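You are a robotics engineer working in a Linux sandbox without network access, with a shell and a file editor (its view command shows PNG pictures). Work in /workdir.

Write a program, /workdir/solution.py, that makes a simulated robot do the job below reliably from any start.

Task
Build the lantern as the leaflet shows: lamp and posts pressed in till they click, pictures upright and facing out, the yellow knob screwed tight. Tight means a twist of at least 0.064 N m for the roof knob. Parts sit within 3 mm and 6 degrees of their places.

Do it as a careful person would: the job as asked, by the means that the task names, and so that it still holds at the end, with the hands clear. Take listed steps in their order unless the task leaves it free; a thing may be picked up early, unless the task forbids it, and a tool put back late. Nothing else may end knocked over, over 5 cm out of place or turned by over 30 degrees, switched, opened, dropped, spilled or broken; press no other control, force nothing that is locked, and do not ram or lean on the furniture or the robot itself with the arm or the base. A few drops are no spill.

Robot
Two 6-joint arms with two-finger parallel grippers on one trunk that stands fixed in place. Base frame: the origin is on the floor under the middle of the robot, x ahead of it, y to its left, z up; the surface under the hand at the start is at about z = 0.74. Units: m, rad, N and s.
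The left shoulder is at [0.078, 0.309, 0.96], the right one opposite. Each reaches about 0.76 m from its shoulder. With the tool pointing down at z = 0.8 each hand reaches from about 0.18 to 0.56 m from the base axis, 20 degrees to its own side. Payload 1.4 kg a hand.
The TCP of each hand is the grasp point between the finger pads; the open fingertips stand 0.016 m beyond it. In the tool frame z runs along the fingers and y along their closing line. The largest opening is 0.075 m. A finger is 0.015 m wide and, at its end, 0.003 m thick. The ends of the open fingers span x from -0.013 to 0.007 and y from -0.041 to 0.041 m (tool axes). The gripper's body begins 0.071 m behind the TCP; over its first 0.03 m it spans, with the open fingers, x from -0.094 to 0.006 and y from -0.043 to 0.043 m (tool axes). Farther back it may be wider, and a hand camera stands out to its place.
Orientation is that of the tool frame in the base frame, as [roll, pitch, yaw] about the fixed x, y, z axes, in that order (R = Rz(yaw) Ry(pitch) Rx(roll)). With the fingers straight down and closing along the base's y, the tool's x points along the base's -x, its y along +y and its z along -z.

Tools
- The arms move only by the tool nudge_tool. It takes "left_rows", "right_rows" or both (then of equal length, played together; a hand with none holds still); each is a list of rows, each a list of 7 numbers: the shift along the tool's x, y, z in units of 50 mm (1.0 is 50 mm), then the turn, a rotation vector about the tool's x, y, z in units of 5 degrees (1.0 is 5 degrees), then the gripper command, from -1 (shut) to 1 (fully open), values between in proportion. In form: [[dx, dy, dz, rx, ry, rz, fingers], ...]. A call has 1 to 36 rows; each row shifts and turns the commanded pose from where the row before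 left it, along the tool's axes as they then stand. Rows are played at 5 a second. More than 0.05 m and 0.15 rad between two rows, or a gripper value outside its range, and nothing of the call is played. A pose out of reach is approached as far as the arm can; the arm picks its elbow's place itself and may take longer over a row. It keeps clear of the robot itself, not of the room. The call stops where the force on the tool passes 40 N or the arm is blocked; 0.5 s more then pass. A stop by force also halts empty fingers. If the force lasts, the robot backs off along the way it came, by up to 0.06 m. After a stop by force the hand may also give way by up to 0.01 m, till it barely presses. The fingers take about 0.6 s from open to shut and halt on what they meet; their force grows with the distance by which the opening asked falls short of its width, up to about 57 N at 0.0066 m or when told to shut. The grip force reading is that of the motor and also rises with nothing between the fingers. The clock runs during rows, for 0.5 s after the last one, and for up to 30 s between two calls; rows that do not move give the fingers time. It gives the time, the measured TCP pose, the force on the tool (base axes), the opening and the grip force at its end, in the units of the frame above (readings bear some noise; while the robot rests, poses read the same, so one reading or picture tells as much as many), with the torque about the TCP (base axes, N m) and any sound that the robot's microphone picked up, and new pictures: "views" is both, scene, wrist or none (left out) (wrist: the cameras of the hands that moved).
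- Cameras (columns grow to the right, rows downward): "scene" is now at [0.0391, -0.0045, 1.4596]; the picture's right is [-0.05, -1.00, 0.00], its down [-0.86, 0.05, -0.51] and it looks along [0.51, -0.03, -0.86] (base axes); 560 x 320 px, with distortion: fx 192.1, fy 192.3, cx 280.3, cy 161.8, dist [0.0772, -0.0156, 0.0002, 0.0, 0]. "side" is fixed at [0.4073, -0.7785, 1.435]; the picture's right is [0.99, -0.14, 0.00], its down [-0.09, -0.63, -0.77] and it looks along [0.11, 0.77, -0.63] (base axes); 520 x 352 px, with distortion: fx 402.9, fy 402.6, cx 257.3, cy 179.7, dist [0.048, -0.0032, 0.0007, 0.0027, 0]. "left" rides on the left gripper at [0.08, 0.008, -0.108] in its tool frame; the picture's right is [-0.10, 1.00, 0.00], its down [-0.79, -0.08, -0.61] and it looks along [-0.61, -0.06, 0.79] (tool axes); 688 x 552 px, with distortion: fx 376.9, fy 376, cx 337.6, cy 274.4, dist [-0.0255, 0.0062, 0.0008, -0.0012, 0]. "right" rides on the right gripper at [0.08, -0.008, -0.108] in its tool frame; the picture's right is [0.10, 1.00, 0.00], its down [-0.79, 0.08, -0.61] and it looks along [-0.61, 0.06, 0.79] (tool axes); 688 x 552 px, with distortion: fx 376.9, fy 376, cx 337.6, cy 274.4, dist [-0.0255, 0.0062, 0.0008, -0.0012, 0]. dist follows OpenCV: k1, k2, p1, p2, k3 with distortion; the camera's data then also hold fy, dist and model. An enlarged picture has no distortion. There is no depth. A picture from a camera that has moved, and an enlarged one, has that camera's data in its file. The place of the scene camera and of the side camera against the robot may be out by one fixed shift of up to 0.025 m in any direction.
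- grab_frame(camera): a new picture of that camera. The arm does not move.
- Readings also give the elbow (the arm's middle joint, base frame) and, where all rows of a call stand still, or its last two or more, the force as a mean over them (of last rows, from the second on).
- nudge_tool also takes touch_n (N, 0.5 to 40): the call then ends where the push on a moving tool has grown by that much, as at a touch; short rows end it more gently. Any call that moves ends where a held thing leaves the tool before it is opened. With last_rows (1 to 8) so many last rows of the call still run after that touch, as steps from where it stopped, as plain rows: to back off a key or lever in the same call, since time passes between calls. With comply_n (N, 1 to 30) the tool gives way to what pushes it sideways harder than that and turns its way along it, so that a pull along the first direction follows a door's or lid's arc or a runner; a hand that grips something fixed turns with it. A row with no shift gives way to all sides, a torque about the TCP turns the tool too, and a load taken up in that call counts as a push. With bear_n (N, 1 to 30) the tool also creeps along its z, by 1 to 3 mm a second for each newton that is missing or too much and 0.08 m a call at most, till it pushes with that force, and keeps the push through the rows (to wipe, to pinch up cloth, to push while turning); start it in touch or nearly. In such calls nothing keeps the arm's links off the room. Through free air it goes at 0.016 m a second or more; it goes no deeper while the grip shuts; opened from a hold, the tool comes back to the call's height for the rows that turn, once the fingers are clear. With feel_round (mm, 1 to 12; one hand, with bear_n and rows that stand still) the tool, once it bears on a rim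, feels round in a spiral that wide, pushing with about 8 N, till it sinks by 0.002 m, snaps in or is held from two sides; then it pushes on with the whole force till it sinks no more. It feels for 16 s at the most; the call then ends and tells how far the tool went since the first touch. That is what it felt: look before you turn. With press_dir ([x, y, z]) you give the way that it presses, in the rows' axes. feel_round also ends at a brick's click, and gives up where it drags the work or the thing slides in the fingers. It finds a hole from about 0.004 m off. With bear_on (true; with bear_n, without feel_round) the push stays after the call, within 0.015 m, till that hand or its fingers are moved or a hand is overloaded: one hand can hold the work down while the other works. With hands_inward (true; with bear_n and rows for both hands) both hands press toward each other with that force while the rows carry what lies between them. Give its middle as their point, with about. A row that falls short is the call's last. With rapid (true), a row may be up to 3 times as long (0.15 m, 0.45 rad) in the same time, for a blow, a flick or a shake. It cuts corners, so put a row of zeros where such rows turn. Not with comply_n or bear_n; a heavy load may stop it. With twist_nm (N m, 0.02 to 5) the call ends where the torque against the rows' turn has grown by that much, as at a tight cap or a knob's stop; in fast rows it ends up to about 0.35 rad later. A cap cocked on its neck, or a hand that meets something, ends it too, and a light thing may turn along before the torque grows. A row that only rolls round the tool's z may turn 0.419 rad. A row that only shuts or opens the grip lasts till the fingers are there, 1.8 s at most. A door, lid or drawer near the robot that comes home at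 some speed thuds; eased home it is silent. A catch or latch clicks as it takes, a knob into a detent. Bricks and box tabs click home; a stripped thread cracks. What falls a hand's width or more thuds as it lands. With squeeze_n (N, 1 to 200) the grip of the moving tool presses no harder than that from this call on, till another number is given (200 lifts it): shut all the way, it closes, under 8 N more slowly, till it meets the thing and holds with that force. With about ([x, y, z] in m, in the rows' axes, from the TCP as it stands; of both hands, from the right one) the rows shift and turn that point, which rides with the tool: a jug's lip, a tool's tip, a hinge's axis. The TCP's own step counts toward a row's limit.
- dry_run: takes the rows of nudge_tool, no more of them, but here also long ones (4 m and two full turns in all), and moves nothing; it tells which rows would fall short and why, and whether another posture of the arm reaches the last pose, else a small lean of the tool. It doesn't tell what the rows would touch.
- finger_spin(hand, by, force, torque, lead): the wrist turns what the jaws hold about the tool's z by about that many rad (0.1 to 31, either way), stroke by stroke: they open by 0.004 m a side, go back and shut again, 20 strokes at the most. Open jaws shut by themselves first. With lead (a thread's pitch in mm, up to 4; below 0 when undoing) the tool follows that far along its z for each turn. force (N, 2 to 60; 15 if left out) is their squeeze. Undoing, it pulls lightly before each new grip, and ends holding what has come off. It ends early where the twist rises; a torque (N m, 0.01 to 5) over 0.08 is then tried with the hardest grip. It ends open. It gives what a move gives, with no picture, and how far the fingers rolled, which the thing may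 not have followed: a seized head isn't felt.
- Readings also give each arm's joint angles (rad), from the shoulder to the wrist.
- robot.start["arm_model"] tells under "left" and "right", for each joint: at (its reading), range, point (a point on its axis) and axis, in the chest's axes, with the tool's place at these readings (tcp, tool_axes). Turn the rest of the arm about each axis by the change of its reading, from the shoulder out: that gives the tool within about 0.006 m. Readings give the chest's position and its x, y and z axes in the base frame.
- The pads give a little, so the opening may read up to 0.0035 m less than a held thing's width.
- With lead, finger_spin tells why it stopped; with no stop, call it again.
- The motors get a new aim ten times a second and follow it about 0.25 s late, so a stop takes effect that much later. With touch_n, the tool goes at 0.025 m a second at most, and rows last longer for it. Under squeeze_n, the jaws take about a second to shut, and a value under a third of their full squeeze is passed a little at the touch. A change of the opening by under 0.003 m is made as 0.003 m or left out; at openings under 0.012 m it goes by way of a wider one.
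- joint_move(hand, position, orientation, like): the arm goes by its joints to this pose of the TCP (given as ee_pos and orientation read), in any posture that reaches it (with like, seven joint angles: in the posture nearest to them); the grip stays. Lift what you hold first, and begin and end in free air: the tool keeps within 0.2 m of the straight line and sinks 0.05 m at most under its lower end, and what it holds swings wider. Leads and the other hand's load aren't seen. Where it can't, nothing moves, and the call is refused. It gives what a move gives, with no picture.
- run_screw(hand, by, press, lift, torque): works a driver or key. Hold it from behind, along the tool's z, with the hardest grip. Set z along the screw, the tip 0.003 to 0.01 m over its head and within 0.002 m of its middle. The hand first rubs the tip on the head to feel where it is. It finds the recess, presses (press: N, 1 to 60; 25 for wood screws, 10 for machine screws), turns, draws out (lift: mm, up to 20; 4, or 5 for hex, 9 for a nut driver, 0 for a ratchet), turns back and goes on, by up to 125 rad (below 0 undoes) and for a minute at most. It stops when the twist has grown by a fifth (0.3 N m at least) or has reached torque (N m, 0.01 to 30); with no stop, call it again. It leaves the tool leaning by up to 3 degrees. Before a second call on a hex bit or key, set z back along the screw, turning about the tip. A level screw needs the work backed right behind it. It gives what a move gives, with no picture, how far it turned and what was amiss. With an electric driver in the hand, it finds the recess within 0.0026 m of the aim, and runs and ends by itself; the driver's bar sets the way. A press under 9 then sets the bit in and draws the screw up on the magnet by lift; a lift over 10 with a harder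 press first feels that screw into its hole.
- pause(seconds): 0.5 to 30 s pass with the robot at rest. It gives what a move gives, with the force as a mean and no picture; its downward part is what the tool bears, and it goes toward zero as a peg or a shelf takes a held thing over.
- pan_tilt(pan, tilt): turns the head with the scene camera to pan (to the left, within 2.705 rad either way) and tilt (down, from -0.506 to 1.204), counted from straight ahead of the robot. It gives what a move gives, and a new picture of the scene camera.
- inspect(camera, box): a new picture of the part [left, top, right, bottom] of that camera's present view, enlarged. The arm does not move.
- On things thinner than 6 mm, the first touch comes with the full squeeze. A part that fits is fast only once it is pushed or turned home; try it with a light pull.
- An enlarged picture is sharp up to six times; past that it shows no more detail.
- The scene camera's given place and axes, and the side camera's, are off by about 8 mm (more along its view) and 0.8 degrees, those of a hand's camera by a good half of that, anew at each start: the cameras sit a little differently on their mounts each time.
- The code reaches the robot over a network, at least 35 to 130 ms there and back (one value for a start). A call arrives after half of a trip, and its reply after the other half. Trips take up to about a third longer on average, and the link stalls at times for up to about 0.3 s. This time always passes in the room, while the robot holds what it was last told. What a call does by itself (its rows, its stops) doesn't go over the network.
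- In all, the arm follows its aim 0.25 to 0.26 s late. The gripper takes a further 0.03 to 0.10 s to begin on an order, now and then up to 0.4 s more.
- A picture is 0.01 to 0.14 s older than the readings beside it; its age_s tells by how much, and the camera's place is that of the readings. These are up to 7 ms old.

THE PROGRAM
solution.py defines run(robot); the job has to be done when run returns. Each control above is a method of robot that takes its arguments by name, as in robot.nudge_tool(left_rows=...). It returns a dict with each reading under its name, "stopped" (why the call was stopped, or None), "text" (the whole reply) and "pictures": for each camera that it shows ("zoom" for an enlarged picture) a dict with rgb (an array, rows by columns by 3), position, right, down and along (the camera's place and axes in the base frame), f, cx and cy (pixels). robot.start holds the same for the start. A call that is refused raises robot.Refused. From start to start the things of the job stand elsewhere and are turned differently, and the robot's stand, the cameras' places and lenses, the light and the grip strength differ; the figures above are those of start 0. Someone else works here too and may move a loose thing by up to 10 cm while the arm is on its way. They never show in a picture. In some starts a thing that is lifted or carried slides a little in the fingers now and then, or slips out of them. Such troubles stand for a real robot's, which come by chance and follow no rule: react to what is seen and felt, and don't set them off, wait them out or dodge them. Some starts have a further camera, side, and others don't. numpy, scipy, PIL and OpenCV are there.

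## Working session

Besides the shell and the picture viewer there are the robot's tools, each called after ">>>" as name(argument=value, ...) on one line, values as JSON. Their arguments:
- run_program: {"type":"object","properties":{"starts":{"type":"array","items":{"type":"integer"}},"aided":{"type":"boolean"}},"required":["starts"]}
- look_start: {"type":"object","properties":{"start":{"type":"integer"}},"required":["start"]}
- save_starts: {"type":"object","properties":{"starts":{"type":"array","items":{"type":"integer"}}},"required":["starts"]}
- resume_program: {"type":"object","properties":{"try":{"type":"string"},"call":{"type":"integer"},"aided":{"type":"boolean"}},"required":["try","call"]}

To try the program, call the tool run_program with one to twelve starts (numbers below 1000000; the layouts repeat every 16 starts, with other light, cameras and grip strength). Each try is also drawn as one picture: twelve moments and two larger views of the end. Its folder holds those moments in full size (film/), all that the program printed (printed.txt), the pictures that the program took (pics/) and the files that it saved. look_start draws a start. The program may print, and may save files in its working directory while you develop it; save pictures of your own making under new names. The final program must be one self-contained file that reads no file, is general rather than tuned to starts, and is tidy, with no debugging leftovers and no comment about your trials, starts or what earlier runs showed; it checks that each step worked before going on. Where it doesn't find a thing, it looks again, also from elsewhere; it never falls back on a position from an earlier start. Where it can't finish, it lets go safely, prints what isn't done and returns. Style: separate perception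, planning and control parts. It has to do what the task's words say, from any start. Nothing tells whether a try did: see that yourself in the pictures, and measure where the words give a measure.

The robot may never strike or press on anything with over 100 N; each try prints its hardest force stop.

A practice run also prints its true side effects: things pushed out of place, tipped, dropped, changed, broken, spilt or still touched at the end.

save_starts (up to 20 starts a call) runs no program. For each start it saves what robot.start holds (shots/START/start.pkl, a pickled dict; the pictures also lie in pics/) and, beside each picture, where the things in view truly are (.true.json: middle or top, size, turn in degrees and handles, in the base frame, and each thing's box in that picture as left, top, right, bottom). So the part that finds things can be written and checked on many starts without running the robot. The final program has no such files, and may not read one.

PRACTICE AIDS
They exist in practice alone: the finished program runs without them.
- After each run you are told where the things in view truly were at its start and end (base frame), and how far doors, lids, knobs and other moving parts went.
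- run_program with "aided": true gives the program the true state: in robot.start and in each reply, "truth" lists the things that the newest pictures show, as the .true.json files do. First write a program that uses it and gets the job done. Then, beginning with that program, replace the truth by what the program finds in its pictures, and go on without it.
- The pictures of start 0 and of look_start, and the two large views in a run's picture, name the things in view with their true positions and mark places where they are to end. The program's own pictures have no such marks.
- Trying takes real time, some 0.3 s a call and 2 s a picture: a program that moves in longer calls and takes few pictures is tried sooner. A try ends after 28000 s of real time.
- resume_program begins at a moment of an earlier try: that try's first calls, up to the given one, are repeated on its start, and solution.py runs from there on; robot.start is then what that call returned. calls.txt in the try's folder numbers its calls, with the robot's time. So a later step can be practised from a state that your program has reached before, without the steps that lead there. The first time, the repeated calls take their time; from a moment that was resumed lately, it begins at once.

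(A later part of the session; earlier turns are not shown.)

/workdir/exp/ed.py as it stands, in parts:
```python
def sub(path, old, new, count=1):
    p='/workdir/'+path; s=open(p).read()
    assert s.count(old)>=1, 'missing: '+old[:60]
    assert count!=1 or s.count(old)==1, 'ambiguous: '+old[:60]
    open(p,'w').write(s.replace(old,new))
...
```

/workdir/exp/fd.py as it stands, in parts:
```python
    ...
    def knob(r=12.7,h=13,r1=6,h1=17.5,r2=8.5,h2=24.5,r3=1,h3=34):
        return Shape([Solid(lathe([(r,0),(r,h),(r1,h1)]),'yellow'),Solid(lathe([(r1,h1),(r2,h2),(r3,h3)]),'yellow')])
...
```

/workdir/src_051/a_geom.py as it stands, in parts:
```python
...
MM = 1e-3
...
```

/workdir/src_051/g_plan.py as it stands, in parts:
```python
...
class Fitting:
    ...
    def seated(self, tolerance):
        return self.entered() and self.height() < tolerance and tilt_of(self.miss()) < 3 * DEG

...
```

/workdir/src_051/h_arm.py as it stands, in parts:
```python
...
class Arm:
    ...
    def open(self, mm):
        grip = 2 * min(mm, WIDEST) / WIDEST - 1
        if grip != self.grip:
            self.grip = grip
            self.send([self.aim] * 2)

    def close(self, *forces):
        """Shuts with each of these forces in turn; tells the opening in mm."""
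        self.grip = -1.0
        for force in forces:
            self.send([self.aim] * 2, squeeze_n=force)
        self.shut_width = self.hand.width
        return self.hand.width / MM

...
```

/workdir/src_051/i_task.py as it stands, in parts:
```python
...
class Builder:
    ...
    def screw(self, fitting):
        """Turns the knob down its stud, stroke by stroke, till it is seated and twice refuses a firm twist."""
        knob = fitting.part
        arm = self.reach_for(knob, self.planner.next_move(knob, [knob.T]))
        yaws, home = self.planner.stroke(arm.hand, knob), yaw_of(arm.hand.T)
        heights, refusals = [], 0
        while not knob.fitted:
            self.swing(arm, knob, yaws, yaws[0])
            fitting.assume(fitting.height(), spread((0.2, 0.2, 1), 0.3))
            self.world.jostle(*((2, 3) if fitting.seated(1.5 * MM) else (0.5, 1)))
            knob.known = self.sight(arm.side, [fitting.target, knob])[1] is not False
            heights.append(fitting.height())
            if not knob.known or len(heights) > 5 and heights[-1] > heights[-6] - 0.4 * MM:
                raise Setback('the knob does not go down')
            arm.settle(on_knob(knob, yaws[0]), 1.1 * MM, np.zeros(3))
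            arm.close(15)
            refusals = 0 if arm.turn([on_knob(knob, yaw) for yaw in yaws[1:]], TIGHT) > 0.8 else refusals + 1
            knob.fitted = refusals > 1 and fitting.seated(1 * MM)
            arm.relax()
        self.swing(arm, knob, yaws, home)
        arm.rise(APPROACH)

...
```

```bash
cd /workdir && for s in 161 164 165; do echo == $s; grep -n -B6 -A8 "SETBACK.*held thing" runs/052_start$s/log.txt | cut -c1-150; done; echo; for d in runs/052_start*; do echo $d snaps $(grep -c "heard: snap" $d/log.txt) pops $(grep -c "heard: pop" $d/log.txt) thuds $(grep -c "thud" $d/log.txt) $(grep "turned" $d/log.txt | tail -4 | awk '{printf "%s ", $3}'); done
```

```text
== 161
100-[139]     v066 right lamp ok 1.00/64 [1] [0.  0.8 0.5] [-0.1 -0.   0.1]
101-[140]     settle [1.7] [0.  2.3 1.3] [ 0.2 -0.   0.2]
102-[143]     settle [1.8 0.5] [-0.5 -0.  -0.7] [ 0.1  0.3 -0.1]
103-[144]     v067 right lamp ok 1.00/59 [1] [ 0.6 -0.4 -0. ] [-0.1 -0.1  0.1]
104-[146]   closed 36.8 
105-[147]     >> nudge_tool ['stopped in row 6 (right hand): the held thing left the tool; the commanded pose is now the measured one']
106:[148]   SETBACK the right arm was stopped: stopped in row 6 (right hand): the held thing left th
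107-[156]     v068 find scene base 1.00/243 [378.3  -4.4 763.9] yaw -20 tilt 0
108-[157]     v069 scene roof ok 0.99/221 [13] [-1.2 -0.6 -0.4] [ 0.8 -0.   0.1]
109-[158]     v070 scene knob ok 0.92/66 [0] [-0.   0.1 -0. ] [-0.3 -0.2 -0. ]
110-[159]     v071 scene base ok 1.00/237 [1] [-0.  -0.1 -0. ] [ 0.2 -0.1  0.1]
111-[159]   PLAN lamp from [379.2  -4.4 783. ] right w38 c=0.8 tilt 0 yaw -20 -> [280.2 -70.1 766. ]  0.5s
112-[162]     v072 right lamp ok 1.00/64 [1] [-0.4  1.3  0.4] [ 0.5  0.6 -0.4]
113-[164]     settle [0.7 0.7] [-0.6  0.2 -1.1] [-0.2 -0.2  0.4]
114-[166]     settle [0.9] [0.9 0.1 1.7] [-0.  -0.3 -0.1]
== 164
571-[649]   turned 3.07 tips 4.6 2.8
572-[653]     v318 right roof ok 0.99/157 [0] [-0.3 -0.4 -0.2] [-0.1 -0.  -0.4]
573-[653]     v319 right knob ok 0.61/123 [1] [ 0.1 -0.1 -0.5] [-0.   0.1  0. ]
574-[655]     settle [0.4 0.2] [-0.3  0.1  0.3] [0.2 0.1 0.6]
575-[656]   closed 25.3 [-0.   0.  54.7]
576-[657]     >> nudge_tool ['stopped in row 33 (right hand): the held thing left the tool; the commanded pose is now the measured one']
577:[658]   SETBACK the right arm was stopped: stopped in row 33 (right hand): the held thing left t
578-[662]   PLAN knob from [280.8 -67.2 923.1] right w25 c=1.2 tilt -0 yaw -0 -> [280.9 -67.2 905.4]  0.1s
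579-[665]     v320 right knob ok 0.69/144 [4] [-1.8  0.5  0. ] [-0.2 -0.1  0. ]
580-[667]     settle [1.6 0.4] [0.3 0.3 0.4] [-0.7 -0.7 -0.4]
581-[669]     settle [1.] [-1.1  0.1 -0.2] [-0.3 -0.4 -0. ]
582-[670]     v321 right knob NOT SEEN 0.51/119 [] [-0.4  0.  -0. ] [-0.1  0.2  0. ]
583-[670]   stroke 35
584-[673]     v322 right roof ok 0.99/158 [0] [-0.2  0.1 -0. ] [-0.1 -0.1  0.4]
585-[673]     v323 right knob ok 0.65/116 [1] [ 0.2 -0.2  0.3] [-0.2 -0.2  0. ]
== 165
387-[382]     v218 right roof ok 0.98/201 [7] [ 0.3 -0.2  0.4] [-0.5 -0.3 -0.1]
388-[383]     settle [0.3] [-0.2  0.   0.3] [0.5 0.3 0.1]
389-[386]     settle [0.5 0.4] [-0.3  0.3 -0.3] [-0.2 -0.1  0. ]
390-[387]     v219 right roof ok 0.97/251 [3] [0.2 0.2 0.2] [-0.2 -0.1  0.1]
391-[389]   closed 25.6 
392-[390]     >> nudge_tool ['stopped in row 7 (right hand): the held thing left the tool; the commanded pose is now the measured one']
393:[391]   SETBACK the right arm was stopped: stopped in row 7 (right hand): the held thing left th
394-[398]     v220 find scene roof 1.00/230 [ 316.1 -261.1  773.2] yaw 30 tilt 0
395-[399]     v221 scene base ok 0.99/103 [0] [-0.1  0.   0.1] [-0.1 -0.1  0. ]
396-[400]     v222 scene base ok 0.96/103 [0] [-0.1  0.   0.1] [-0.1 -0.1  0. ]
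397-[401]     v223 scene knob ok 0.98/139 [0] [-0.   0.1 -0.1] [1.  1.6 0. ]
398-[402]     v224 scene roof ok 1.00/217 [3] [-0.3  0.4  0.7] [0.3 0.2 0. ]
399-[402]   PLAN roof from [ 316.4 -261.2  772.7] right w26 c=0.5 tilt -20 yaw 30 -> [279.4 -66.9 850. ]  0.1s
400-[405]     v225 right roof ok 0.98/201 [2] [-0.6 -0.2  0.3] [ 0.  -0.1  0.1]
401-[407]     settle [1.3 0.9] [-0.8  0.5 -0.4] [0.  0.1 0.2]

runs/052_start160 snaps 5 pops 0 thuds 0 3.06 2.76 0.25 0.21
runs/052_start161 snaps 5 pops 0 thuds 0 3.07 3.02 0.47 0.49
runs/052_start162 snaps 5 pops 0 thuds 0 3.06 3.12 0.06 0.09
runs/052_start163 snaps 6 pops 1 thuds 0 3.07 3.13 0.04 0.03
runs/052_start164 snaps 5 pops 0 thuds 0 0.39 3.06 0.40 0.37
runs/052_start165 snaps 5 pops 0 thuds 0 3.06 3.08 0.16 0.12
runs/052_start166 snaps 5 pops 0 thuds 0 3.06 2.96 0.38 0.37
runs/052_start167 snaps 5 pops 0 thuds 0 3.05 2.82 0.33 0.30
runs/052_start168 snaps 5 pops 0 thuds 0 3.06 3.05 0.09 0.48
runs/052_start170 snaps 5 pops 0 thuds 0 0.24 1.65 0.23 0.23
runs/052_start173 snaps 5 pops 0 thuds 0 3.06 3.00 0.12 0.10
runs/052_start174 snaps 5 pops 0 thuds 0 3.06 2.37 0.50 0.12
```

View /workdir/runs/052_start166/film.png

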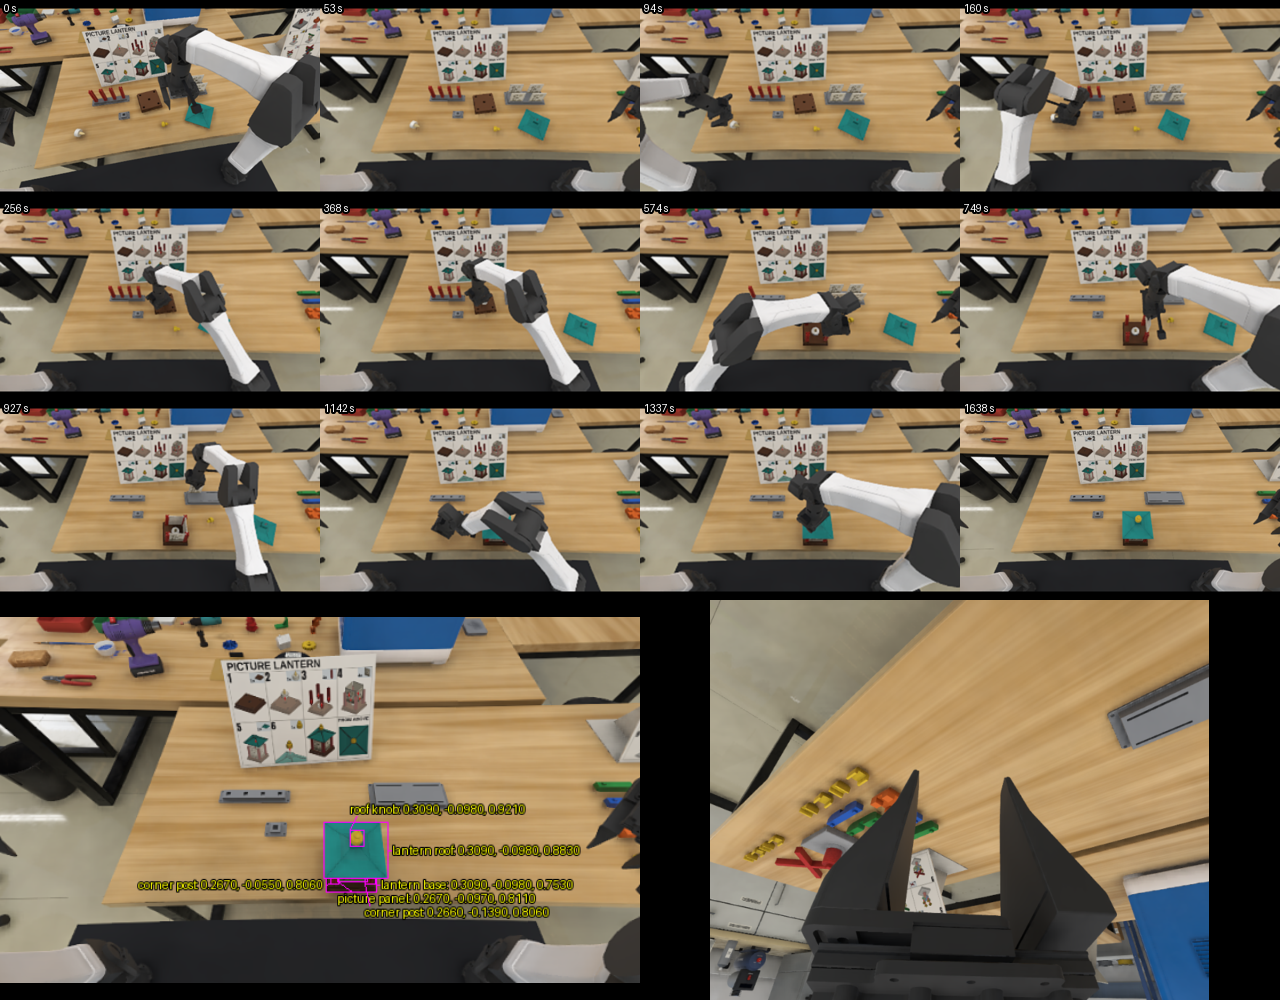

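```bash
cd /workdir && grep -n -B12 -A10 "heard: pop" runs/052_start163/log.txt | cut -c1-150; for s in 170 164; do echo == $s; grep "turned\|closed\|SETBACK" runs/052_start$s/log.txt | tail -22 | cut -c1-110; done
```

```text
105-[151]     v065 scene base ok 0.89/241 [0] [-0.1 -0.   0.2] [ 0. -0.  0.]
106-[151]   PLAN lamp from [364.  247.2 783. ] left w38 c=0.8 tilt -0 yaw 57 -> [280. -70. 766.]  0.3s
107-[155]     v066 left lamp ok 1.00/64 [0] [ 0.3 -0.2  0.3] [-0.2 -0.  -0.1]
108-[156]     settle [0.5] [-0.1 -0.7  0. ] [-0.4 -0.2  0.1]
109-[158]     settle [0.5] [-0.6 -0.5  0.3] [-0.4 -0.  -0. ]
110-[159]     v067 left lamp ok 1.00/59 [0] [-0.1 -0.4  0.2] [-0.1 -0.   0.1]
111-[161]   closed 36.7 
112-[163]     v068 left lamp ok 0.97/30 [0, 0, 0] [-0.1 -0.1  0.1] [ 0.1 -0.1 -0. ]
113-[163]     v069 left base ok 0.84/210 [0] [-0.8  0.4 -0.4] [-0.1 -0.1 -0.1]
114-[166]     v070 left lamp ok 0.97/30 [0, 0, 0] [0.1 0.1 0.1] [-0.1 -0.  -0. ]
115-[166]   hold w 36.7 [ 0.1  0.  -0.  -0.1 -0.   0. ] [True]
116-[167]     settle [1.4] [-2.1 -1.4  0. ] [-0.2  0.1 -0.7]
117:[168]     >> nudge_tool ['heard: pop']
118-[172]     v071 left base ok 0.98/222 [1] [ 1.8 -1.1  1.8] [-0.2 -0.2 -0.3]
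119-[172]   PLAN lamp from [276.5 -69.3 783.5] right w38 c=0.9 tilt 0 yaw 119 -> [276.5 -69.3 766.5]  0.4s
120-[178]     v072 right lamp ok 1.00/64 [2] [-0.8 -0.4  1.3] [-0.2 -0.  -0.4]
121-[179]     settle [1.5] [-2.1  0.6 -2.4] [-0.4  0.2  0.5]
122-[181]     settle [0.9] [ 0.4 -0.9  1.6] [0.2 0.  0.1]
123-[182]     v073 right lamp ok 0.98/58 [1] [ 0.4 -0.5  0.8] [-0.2 -0.1  0. ]
124-[184]   closed 36.7 
125-[185]       push 6 [-1.6  0.9 -0.6]
126-[186]       push 12 [-0.7  0.5 -0.9]
127-[187]       push 17 [-0.3  0.3 -0.5]
== 170
[576]   closed 24.7 [ 0.  -0.  57.7]
[577]   turned 3.07 tips 5.0 3.5
[584]   closed 24.5 [ 0.  -0.1 57. ]
[585]   turned 3.07 tips 5.0 3.8
[592]   closed 24.7 [ 0.  -0.1 56.5]
[593]   turned 3.06 tips 3.0 2.2
[600]   closed 24.9 [ 0.1 -0.1 55.8]
[601]   turned 3.05 tips 6.5 5.2
[609]   closed 24.9 [ 0.  -0.  55.2]
[610]   turned 3.07 tips 4.5 2.7
[618]   closed 25.1 [ 0.  -0.1 54.7]
[620]   SETBACK the right arm was stopped: stopped in row 4 (right hand): the torque grew by the
[620]   turned 0.24 tips 5.1 4.3
[628]   closed 25.1 [ 0.  -0.  54.7]
[630]   SETBACK the right arm was stopped: stopped in row 19 (right hand): the torque grew by th
[630]   turned 1.65 tips 6.9 4.3
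[637]   closed 25.1 [ 0.  -0.  54.6]
[639]   SETBACK the right arm was stopped: stopped in row 3 (right hand): the torque grew by the
[639]   turned 0.23 tips 4.5 4.1
[646]   closed 25.1 [ 0.  -0.  54.6]
[648]   SETBACK the right arm was stopped: stopped in row 4 (right hand): the torque grew by the
[648]   turned 0.23 tips 4.0 3.9
== 164
[617]   turned 3.06 tips 6.1 4.7
[623]   closed 24.6 [-0.1  0.  57.1]
[624]   turned 3.06 tips 5.1 3.7
[631]   closed 24.6 [-0.1  0.  56.6]
[632]   turned 3.06 tips 2.9 1.9
[639]   closed 25.0 [-0.   0.1 55.9]
[640]   turned 3.06 tips 4.3 2.7
[648]   closed 24.6 [-0.   0.1 55.3]
[649]   turned 3.07 tips 4.6 2.8
[656]   closed 25.3 [-0.   0.  54.7]
[658]   SETBACK the right arm was stopped: stopped in row 33 (right hand): the held thing left t
[675]   closed 25.3 [-0.   0.  54.5]
[677]   SETBACK the right arm was stopped: stopped in row 6 (right hand): the torque grew by the
[677]   turned 0.39 tips 3.5 3.0
[684]   closed 25.3 [-0.   0.  54.5]
[685]   turned 3.06 tips 3.9 2.2
[692]   closed 25.3 [-0.   0.  54.5]
[694]   SETBACK the right arm was stopped: stopped in row 6 (right hand): the torque grew by the
[694]   turned 0.40 tips 3.9 3.0
[702]   closed 25.3 [-0.   0.  54.4]
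[704]   SETBACK the right arm was stopped: stopped in row 6 (right hand): the torque grew by the
[704]   turned 0.37 tips 3.1 2.6
```

```bash
cd /workdir && cat > /tmp/e5.py <<'EOF'
exec(open('/workdir/exp/ed.py').read())
sub('src/i_task.py', """        heights, refusals = [], 0
""", """        heights, refusals, squeeze = [], 0, 15
""")
sub('src/i_task.py', """            arm.close(15)
""", """            arm.close(squeeze)
""")
sub('src/i_task.py', """            knob.fitted = refusals > 1 and fitting.seated(1 * MM)
""", """            knob.fitted = refusals > 1 and fitting.seated(1 * MM)
            if not refusals and fitting.seated(0.5 * MM):
                squeeze += 4
""")
EOF
python /tmp/e5.py; ./build.sh final; python exp/lint.py x; cat src/a_geom.py src/a_kin.py src/b_shapes.py
```

```text
unused ['__post_init__', '__matmul__'] long []
"""Builds the picture lantern: lamp, posts, panels, roof and knob, in the leaflet's order."""
import re
from contextlib import suppress
from dataclasses import dataclass, replace
from functools import lru_cache, partial
from itertools import product, repeat

import cv2
import numpy as np
from scipy.spatial import ConvexHull
from scipy.spatial.transform import Rotation

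EX, EY, EZ = np.eye(3)
DEG = np.pi / 180
MM = 1e-3


# ---------------------------------------------------------------- geometry

def unit(v):
    v = np.asarray(v, float)
    return v / np.maximum(np.linalg.norm(v, axis=-1, keepdims=True), 1e-12)


def norm(v):
    return float(np.linalg.norm(v))


def wrap(angle, period=2 * np.pi):
    return (angle + period / 2) % period - period / 2


def rot(vector):
    return cv2.Rodrigues(np.asarray(vector, float))[0]


def rotvec(R):
    return Rotation.from_matrix(R[:3, :3]).as_rotvec()


def pose(p=(0, 0, 0), R=None):
    T = np.eye(4)
    T[:3, 3] = p
    if R is not None:
        T[:3, :3] = R[:3, :3]
    return T


def turn(vector):
    return pose(R=rot(vector))


def inv(T):
    return pose(-T[:3, :3].T @ T[:3, 3], T[:3, :3].T)


def apply(T, points):
    return np.asarray(points, float) @ T[:3, :3].T + T[:3, 3]


def twist(T):
    """Shift and rotation vector of a pose, as six numbers."""
    return np.r_[T[:3, 3], rotvec(T)]


def untwist(x):
    return pose(x[:3], rot(x[3:]))


def raised(T, height):
    return pose(EZ * height) @ T


def adjoint(T):
    A = np.kron(np.eye(2), T[:3, :3])
    A[:3, 3:] = cross(T[:3, 3], T[:3, :3])
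    return A


def spread(mm, degrees):
    """Standard deviations of a twist; each argument is one number or one for each axis."""
    return np.r_[np.ones(3) * mm * MM, np.ones(3) * degrees * DEG]


def blend(A, B, s):
    return A @ untwist(s * twist(inv(A) @ B))


def yaw_of(T):
    return float(np.arctan2(T[1, 0], T[0, 0]))


def tilt_of(T):
    return float(np.arccos(np.clip(T[2, 2], -1, 1)))


def cross(a, b):
    return np.array([a[1] * b[2] - a[2] * b[1], a[2] * b[0] - a[0] * b[2], a[0] * b[1] - a[1] * b[0]])


def angle_about(axis, a, b):
    """The turn about the axis that takes direction a to direction b."""
    return float(np.arctan2(axis @ cross(a, b), a @ b - (a @ axis) * (b @ axis)))


class Chain:
    """Kinematics of one arm: a turning foot, three parallel hinges and a two-joint wrist."""

    def __init__(self, model, chest):
        live = [k for k, (low, high) in enumerate(model['range']) if high > low]
        self.at, self.range = np.array(model['at'])[live], np.array(model['range'])[live]
        self.point = apply(chest, np.array(model['point'])[live])
        self.axis = unit(np.array(model['axis'])[live]) @ chest[:3, :3].T
        self.tool = chest @ pose(model['tcp'], Rotation.from_matrix(np.array(model['tool_axes']).T).as_matrix())
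        self.wrist = self.point[5] + self.axis[5] * ((self.point[4] - self.point[5]) @ self.axis[5])
        self.wrist_in_tool = apply(inv(self.tool), self.wrist)
        self.roll_in_tool = self.tool[:3, :3].T @ self.axis[5]
        self.upper, self.fore = self.point[2] - self.point[1], self.point[3] - self.point[2]
        self.foot = self.point[0]

    def links(self, q):
        """Tool pose, joint points and joint axes at these angles."""
        R, p, points, axes = np.eye(3), np.zeros(3), [], []
        for point, axis, angle in zip(self.point, self.axis, q - self.at):
            points.append(R @ point + p)
            axes.append(R @ axis)
            R = R @ rot(axis * angle)
            p = points[-1] - R @ point
        return pose(p, R) @ self.tool, np.array(points), np.array(axes)

    def forward(self, q):
        return self.links(q)[0]

    def jacobian(self, q, point=None):
        T, points, axes = self.links(q)
        lever = (T[:3, 3] if point is None else point) - points
        return np.vstack([cross(axes.T, lever.T), axes.T])

    def inverse(self, T):
        """Joint angles with the elbow up, or None beyond the arm's length."""
        wrist, roll = apply(T, self.wrist_in_tool), T[:3, :3] @ self.roll_in_tool
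        swing = angle_about(self.axis[0], self.wrist - self.foot, wrist - self.foot)
        R = rot(self.axis[0] * swing)
        hinge = R @ self.axis[1]
        bend = unit(cross(hinge, roll)) * np.sign(cross(self.axis[1], self.axis[5]) @ self.axis[4])
        pitch = angle_about(hinge, R @ self.axis[4], bend)
        hand = rot(hinge * pitch) @ R
        span = wrist - hand @ (self.wrist - self.point[3]) - self.foot - R @ (self.point[1] - self.foot)
        a, b, c = norm(self.upper), norm(self.fore), norm(span)
        if not abs(a - b) < c < a + b:
            return None
        upper = rot(-hinge * np.arccos((a * a + c * c - b * b) / (2 * a * c))) @ span * a / c
        lift = angle_about(hinge, R @ self.upper, upper)
        fore = angle_about(hinge, R @ self.fore, span - upper)
        side = angle_about(bend, hand @ self.axis[5], roll)
        spin = angle_about(roll, rot(bend * side) @ hand @ self.tool[:3, 0], T[:3, 0])
        middle = self.range.mean(1)
        return middle + wrap(self.at + [swing, lift, fore - lift, pitch - fore, side, spin] - middle)

    def room(self, q):
        """Least angle by which a joint is short of its end, or the elbow of being stretched."""
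        crook = q[2] - self.at[2] + angle_about(self.axis[1], self.upper, self.fore)
        return float(min((q - self.range[:, 0]).min(), (self.range[:, 1] - q).min(), 0.6 * (crook - 0.25)))


# ---------------------------------------------------------------- shapes

def block(x, y, z):
    """Corners of a box in mm; a single number is a width about zero."""
    spans = [(-v / 2, v / 2) if np.isscalar(v) else v for v in (x, y, z)]
    return [(a, b, c) for a in spans[0] for b in spans[1] for c in spans[2]]


def rounded(corners, radius):
    """Points of a box with rounded edges."""
    signs = np.sign(corners - np.mean(corners, axis=0))
    return np.vstack([corners + signs * radius * (unit(way) - 1) for way in product((0, 1), repeat=3) if any(way)])


def lathe(profile, sides=48):
    """Points of a turned body in mm, from (radius, height) pairs."""
    angles = np.arange(sides) * 2 * np.pi / sides
    return [(r * np.cos(a), r * np.sin(a), z) for r, z in profile for a in angles]


class Solid:
    """A convex body of one paint, with its faces and edges."""

    def __init__(self, corners_mm, paint=None):
        self.corners = np.array(corners_mm, float) * MM
        self.paint = paint
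        hull = ConvexHull(self.corners)
        self.planes = np.unique(hull.equations.round(7), axis=0)
        self.triangles = self.corners[hull.simplices]
        self.middle = self.corners.mean(0)
        self.radius = np.linalg.norm(self.corners - self.middle, axis=1).max()
        self.edges = []
        normals = hull.equations[:, :3]
        for i, others in enumerate(hull.neighbors):
            for k, j in enumerate(others):
                if i < j and normals[i] @ normals[j] < 1 - 1e-7:
                    a, b = self.corners[np.delete(hull.simplices[i], k)]
                    self.edges.append((a, b, normals[i], normals[j]))

    def distance(self, points):
        """Signed distance to the nearest face's plane: below zero inside."""
        return (points @ self.planes[:, :3].T + self.planes[:, 3]).max(-1)

    def hides(self, eye, points, grow):
        """Which of the points lie behind this body as seen from the eye."""
        a = self.planes[:, :3] @ eye + self.planes[:, 3] - grow
        b = points @ self.planes[:, :3].T + self.planes[:, 3] - grow
        t = a / np.where(abs(a - b) < 1e-12, 1e-12, a - b)
        enter = np.where(a > 0, np.where(b > 0, 2.0, t), 0.0).max(1)
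        leave = np.where((a <= 0) & (b > 0), t, 1.0).min(1)
        return enter < leave


class Shape:
    """Convex bodies and square holes, with sample points along their edges."""

    def __init__(self, solids, holes=(), spacing=2 * MM, roughness=0.15 * MM, crease=55 * DEG):
        self.solids, self.roughness = solids, roughness
        self.corners = np.vstack([s.corners for s in solids])
        self.middle = (self.corners.min(0) + self.corners.max(0)) / 2
        self.radius = np.linalg.norm(self.corners - self.middle, axis=1).max()
        edges = [e + (s.paint,) for s in solids if s.paint for e in s.edges]
        for x, y, z, width in holes:
            for n in (EX, EY, -EX, -EY):
                middle = (np.array([x, y, z]) - n * width / 2) * MM
                half = np.cross(EZ, n) * width / 2 * MM
                edges.append((middle - half, middle + half, EZ, n, 'hole'))
        samples, paints = [], []
        for a, b, n1, n2, paint in edges:
            length = norm(b - a)
            count = max(int(length / spacing), min(4, int(length / (1.3 * MM))), 1)
            if length < 2.6 * MM:
                count = 1
            for s in (np.arange(count) + 1) / (count + 1):
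                samples.append((a + s * (b - a), unit(b - a), n1, n2))
                paints.append(paint)
        samples = np.array(samples).reshape(-1, 4, 3)
        self.points, self.tangents, self.first, self.second = samples.transpose(1, 0, 2)
        self.paints = np.array(paints)
        self.sharp = (self.first * self.second).sum(1) < np.cos(crease)

    def skin(self, spacing):
        """Points spread over the surface, corners included."""
        points = [self.corners]
        for solid in self.solids:
            for triangle in solid.triangles:
                n = int(np.ptp(triangle, axis=0).max() / spacing) + 1
                points.append(np.array([(i, j, n - i - j) for i in range(n + 1) for j in range(n + 1 - i)])
                              @ triangle / n)
        points = np.vstack(points)
        first = np.unique((points / spacing).round(), axis=0, return_index=True)[1]
        return np.unique(np.vstack([self.corners, points[first]]), axis=0)

    def distance(self, points):
        return np.min([solid.distance(points) for solid in self.solids], axis=0)

    def hides(self, T, points, grow):
        """Which points (camera frame) this shape covers when it stands at T."""
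        back = inv(T)
        eye, local = back[:3, 3], apply(back, points)
        hidden = np.zeros(len(points), bool)
        rays = unit(local - eye)
        for solid in self.solids:
            miss = np.linalg.norm(np.cross(rays, solid.middle - eye), axis=1)
            near = ~hidden & (miss < solid.radius + 2 * abs(grow))
            if near.any():
                hidden[near] = solid.hides(eye, local[near], grow)
        return hidden

    def visible_edges(self, T):
        """Indices of the samples in sight at T, and which lie on the outline."""
        sight = unit(inv(T)[:3, 3] - self.points)
        a, b = (self.first * sight).sum(1), (self.second * sight).sum(1)
        hole = self.paints == 'hole'
        outline = np.where(hole, a > 0, a * b < 0)
        crease = self.sharp & (np.minimum(a, b) > 0.03)
        index = np.flatnonzero(outline | crease)
        lifted = self.points[index] + 0.05 * MM * unit(self.first + self.second)[index]
        index = index[~self.hides(T, apply(T, lifted), -0.02 * MM)]
        return index, outline[index]
```

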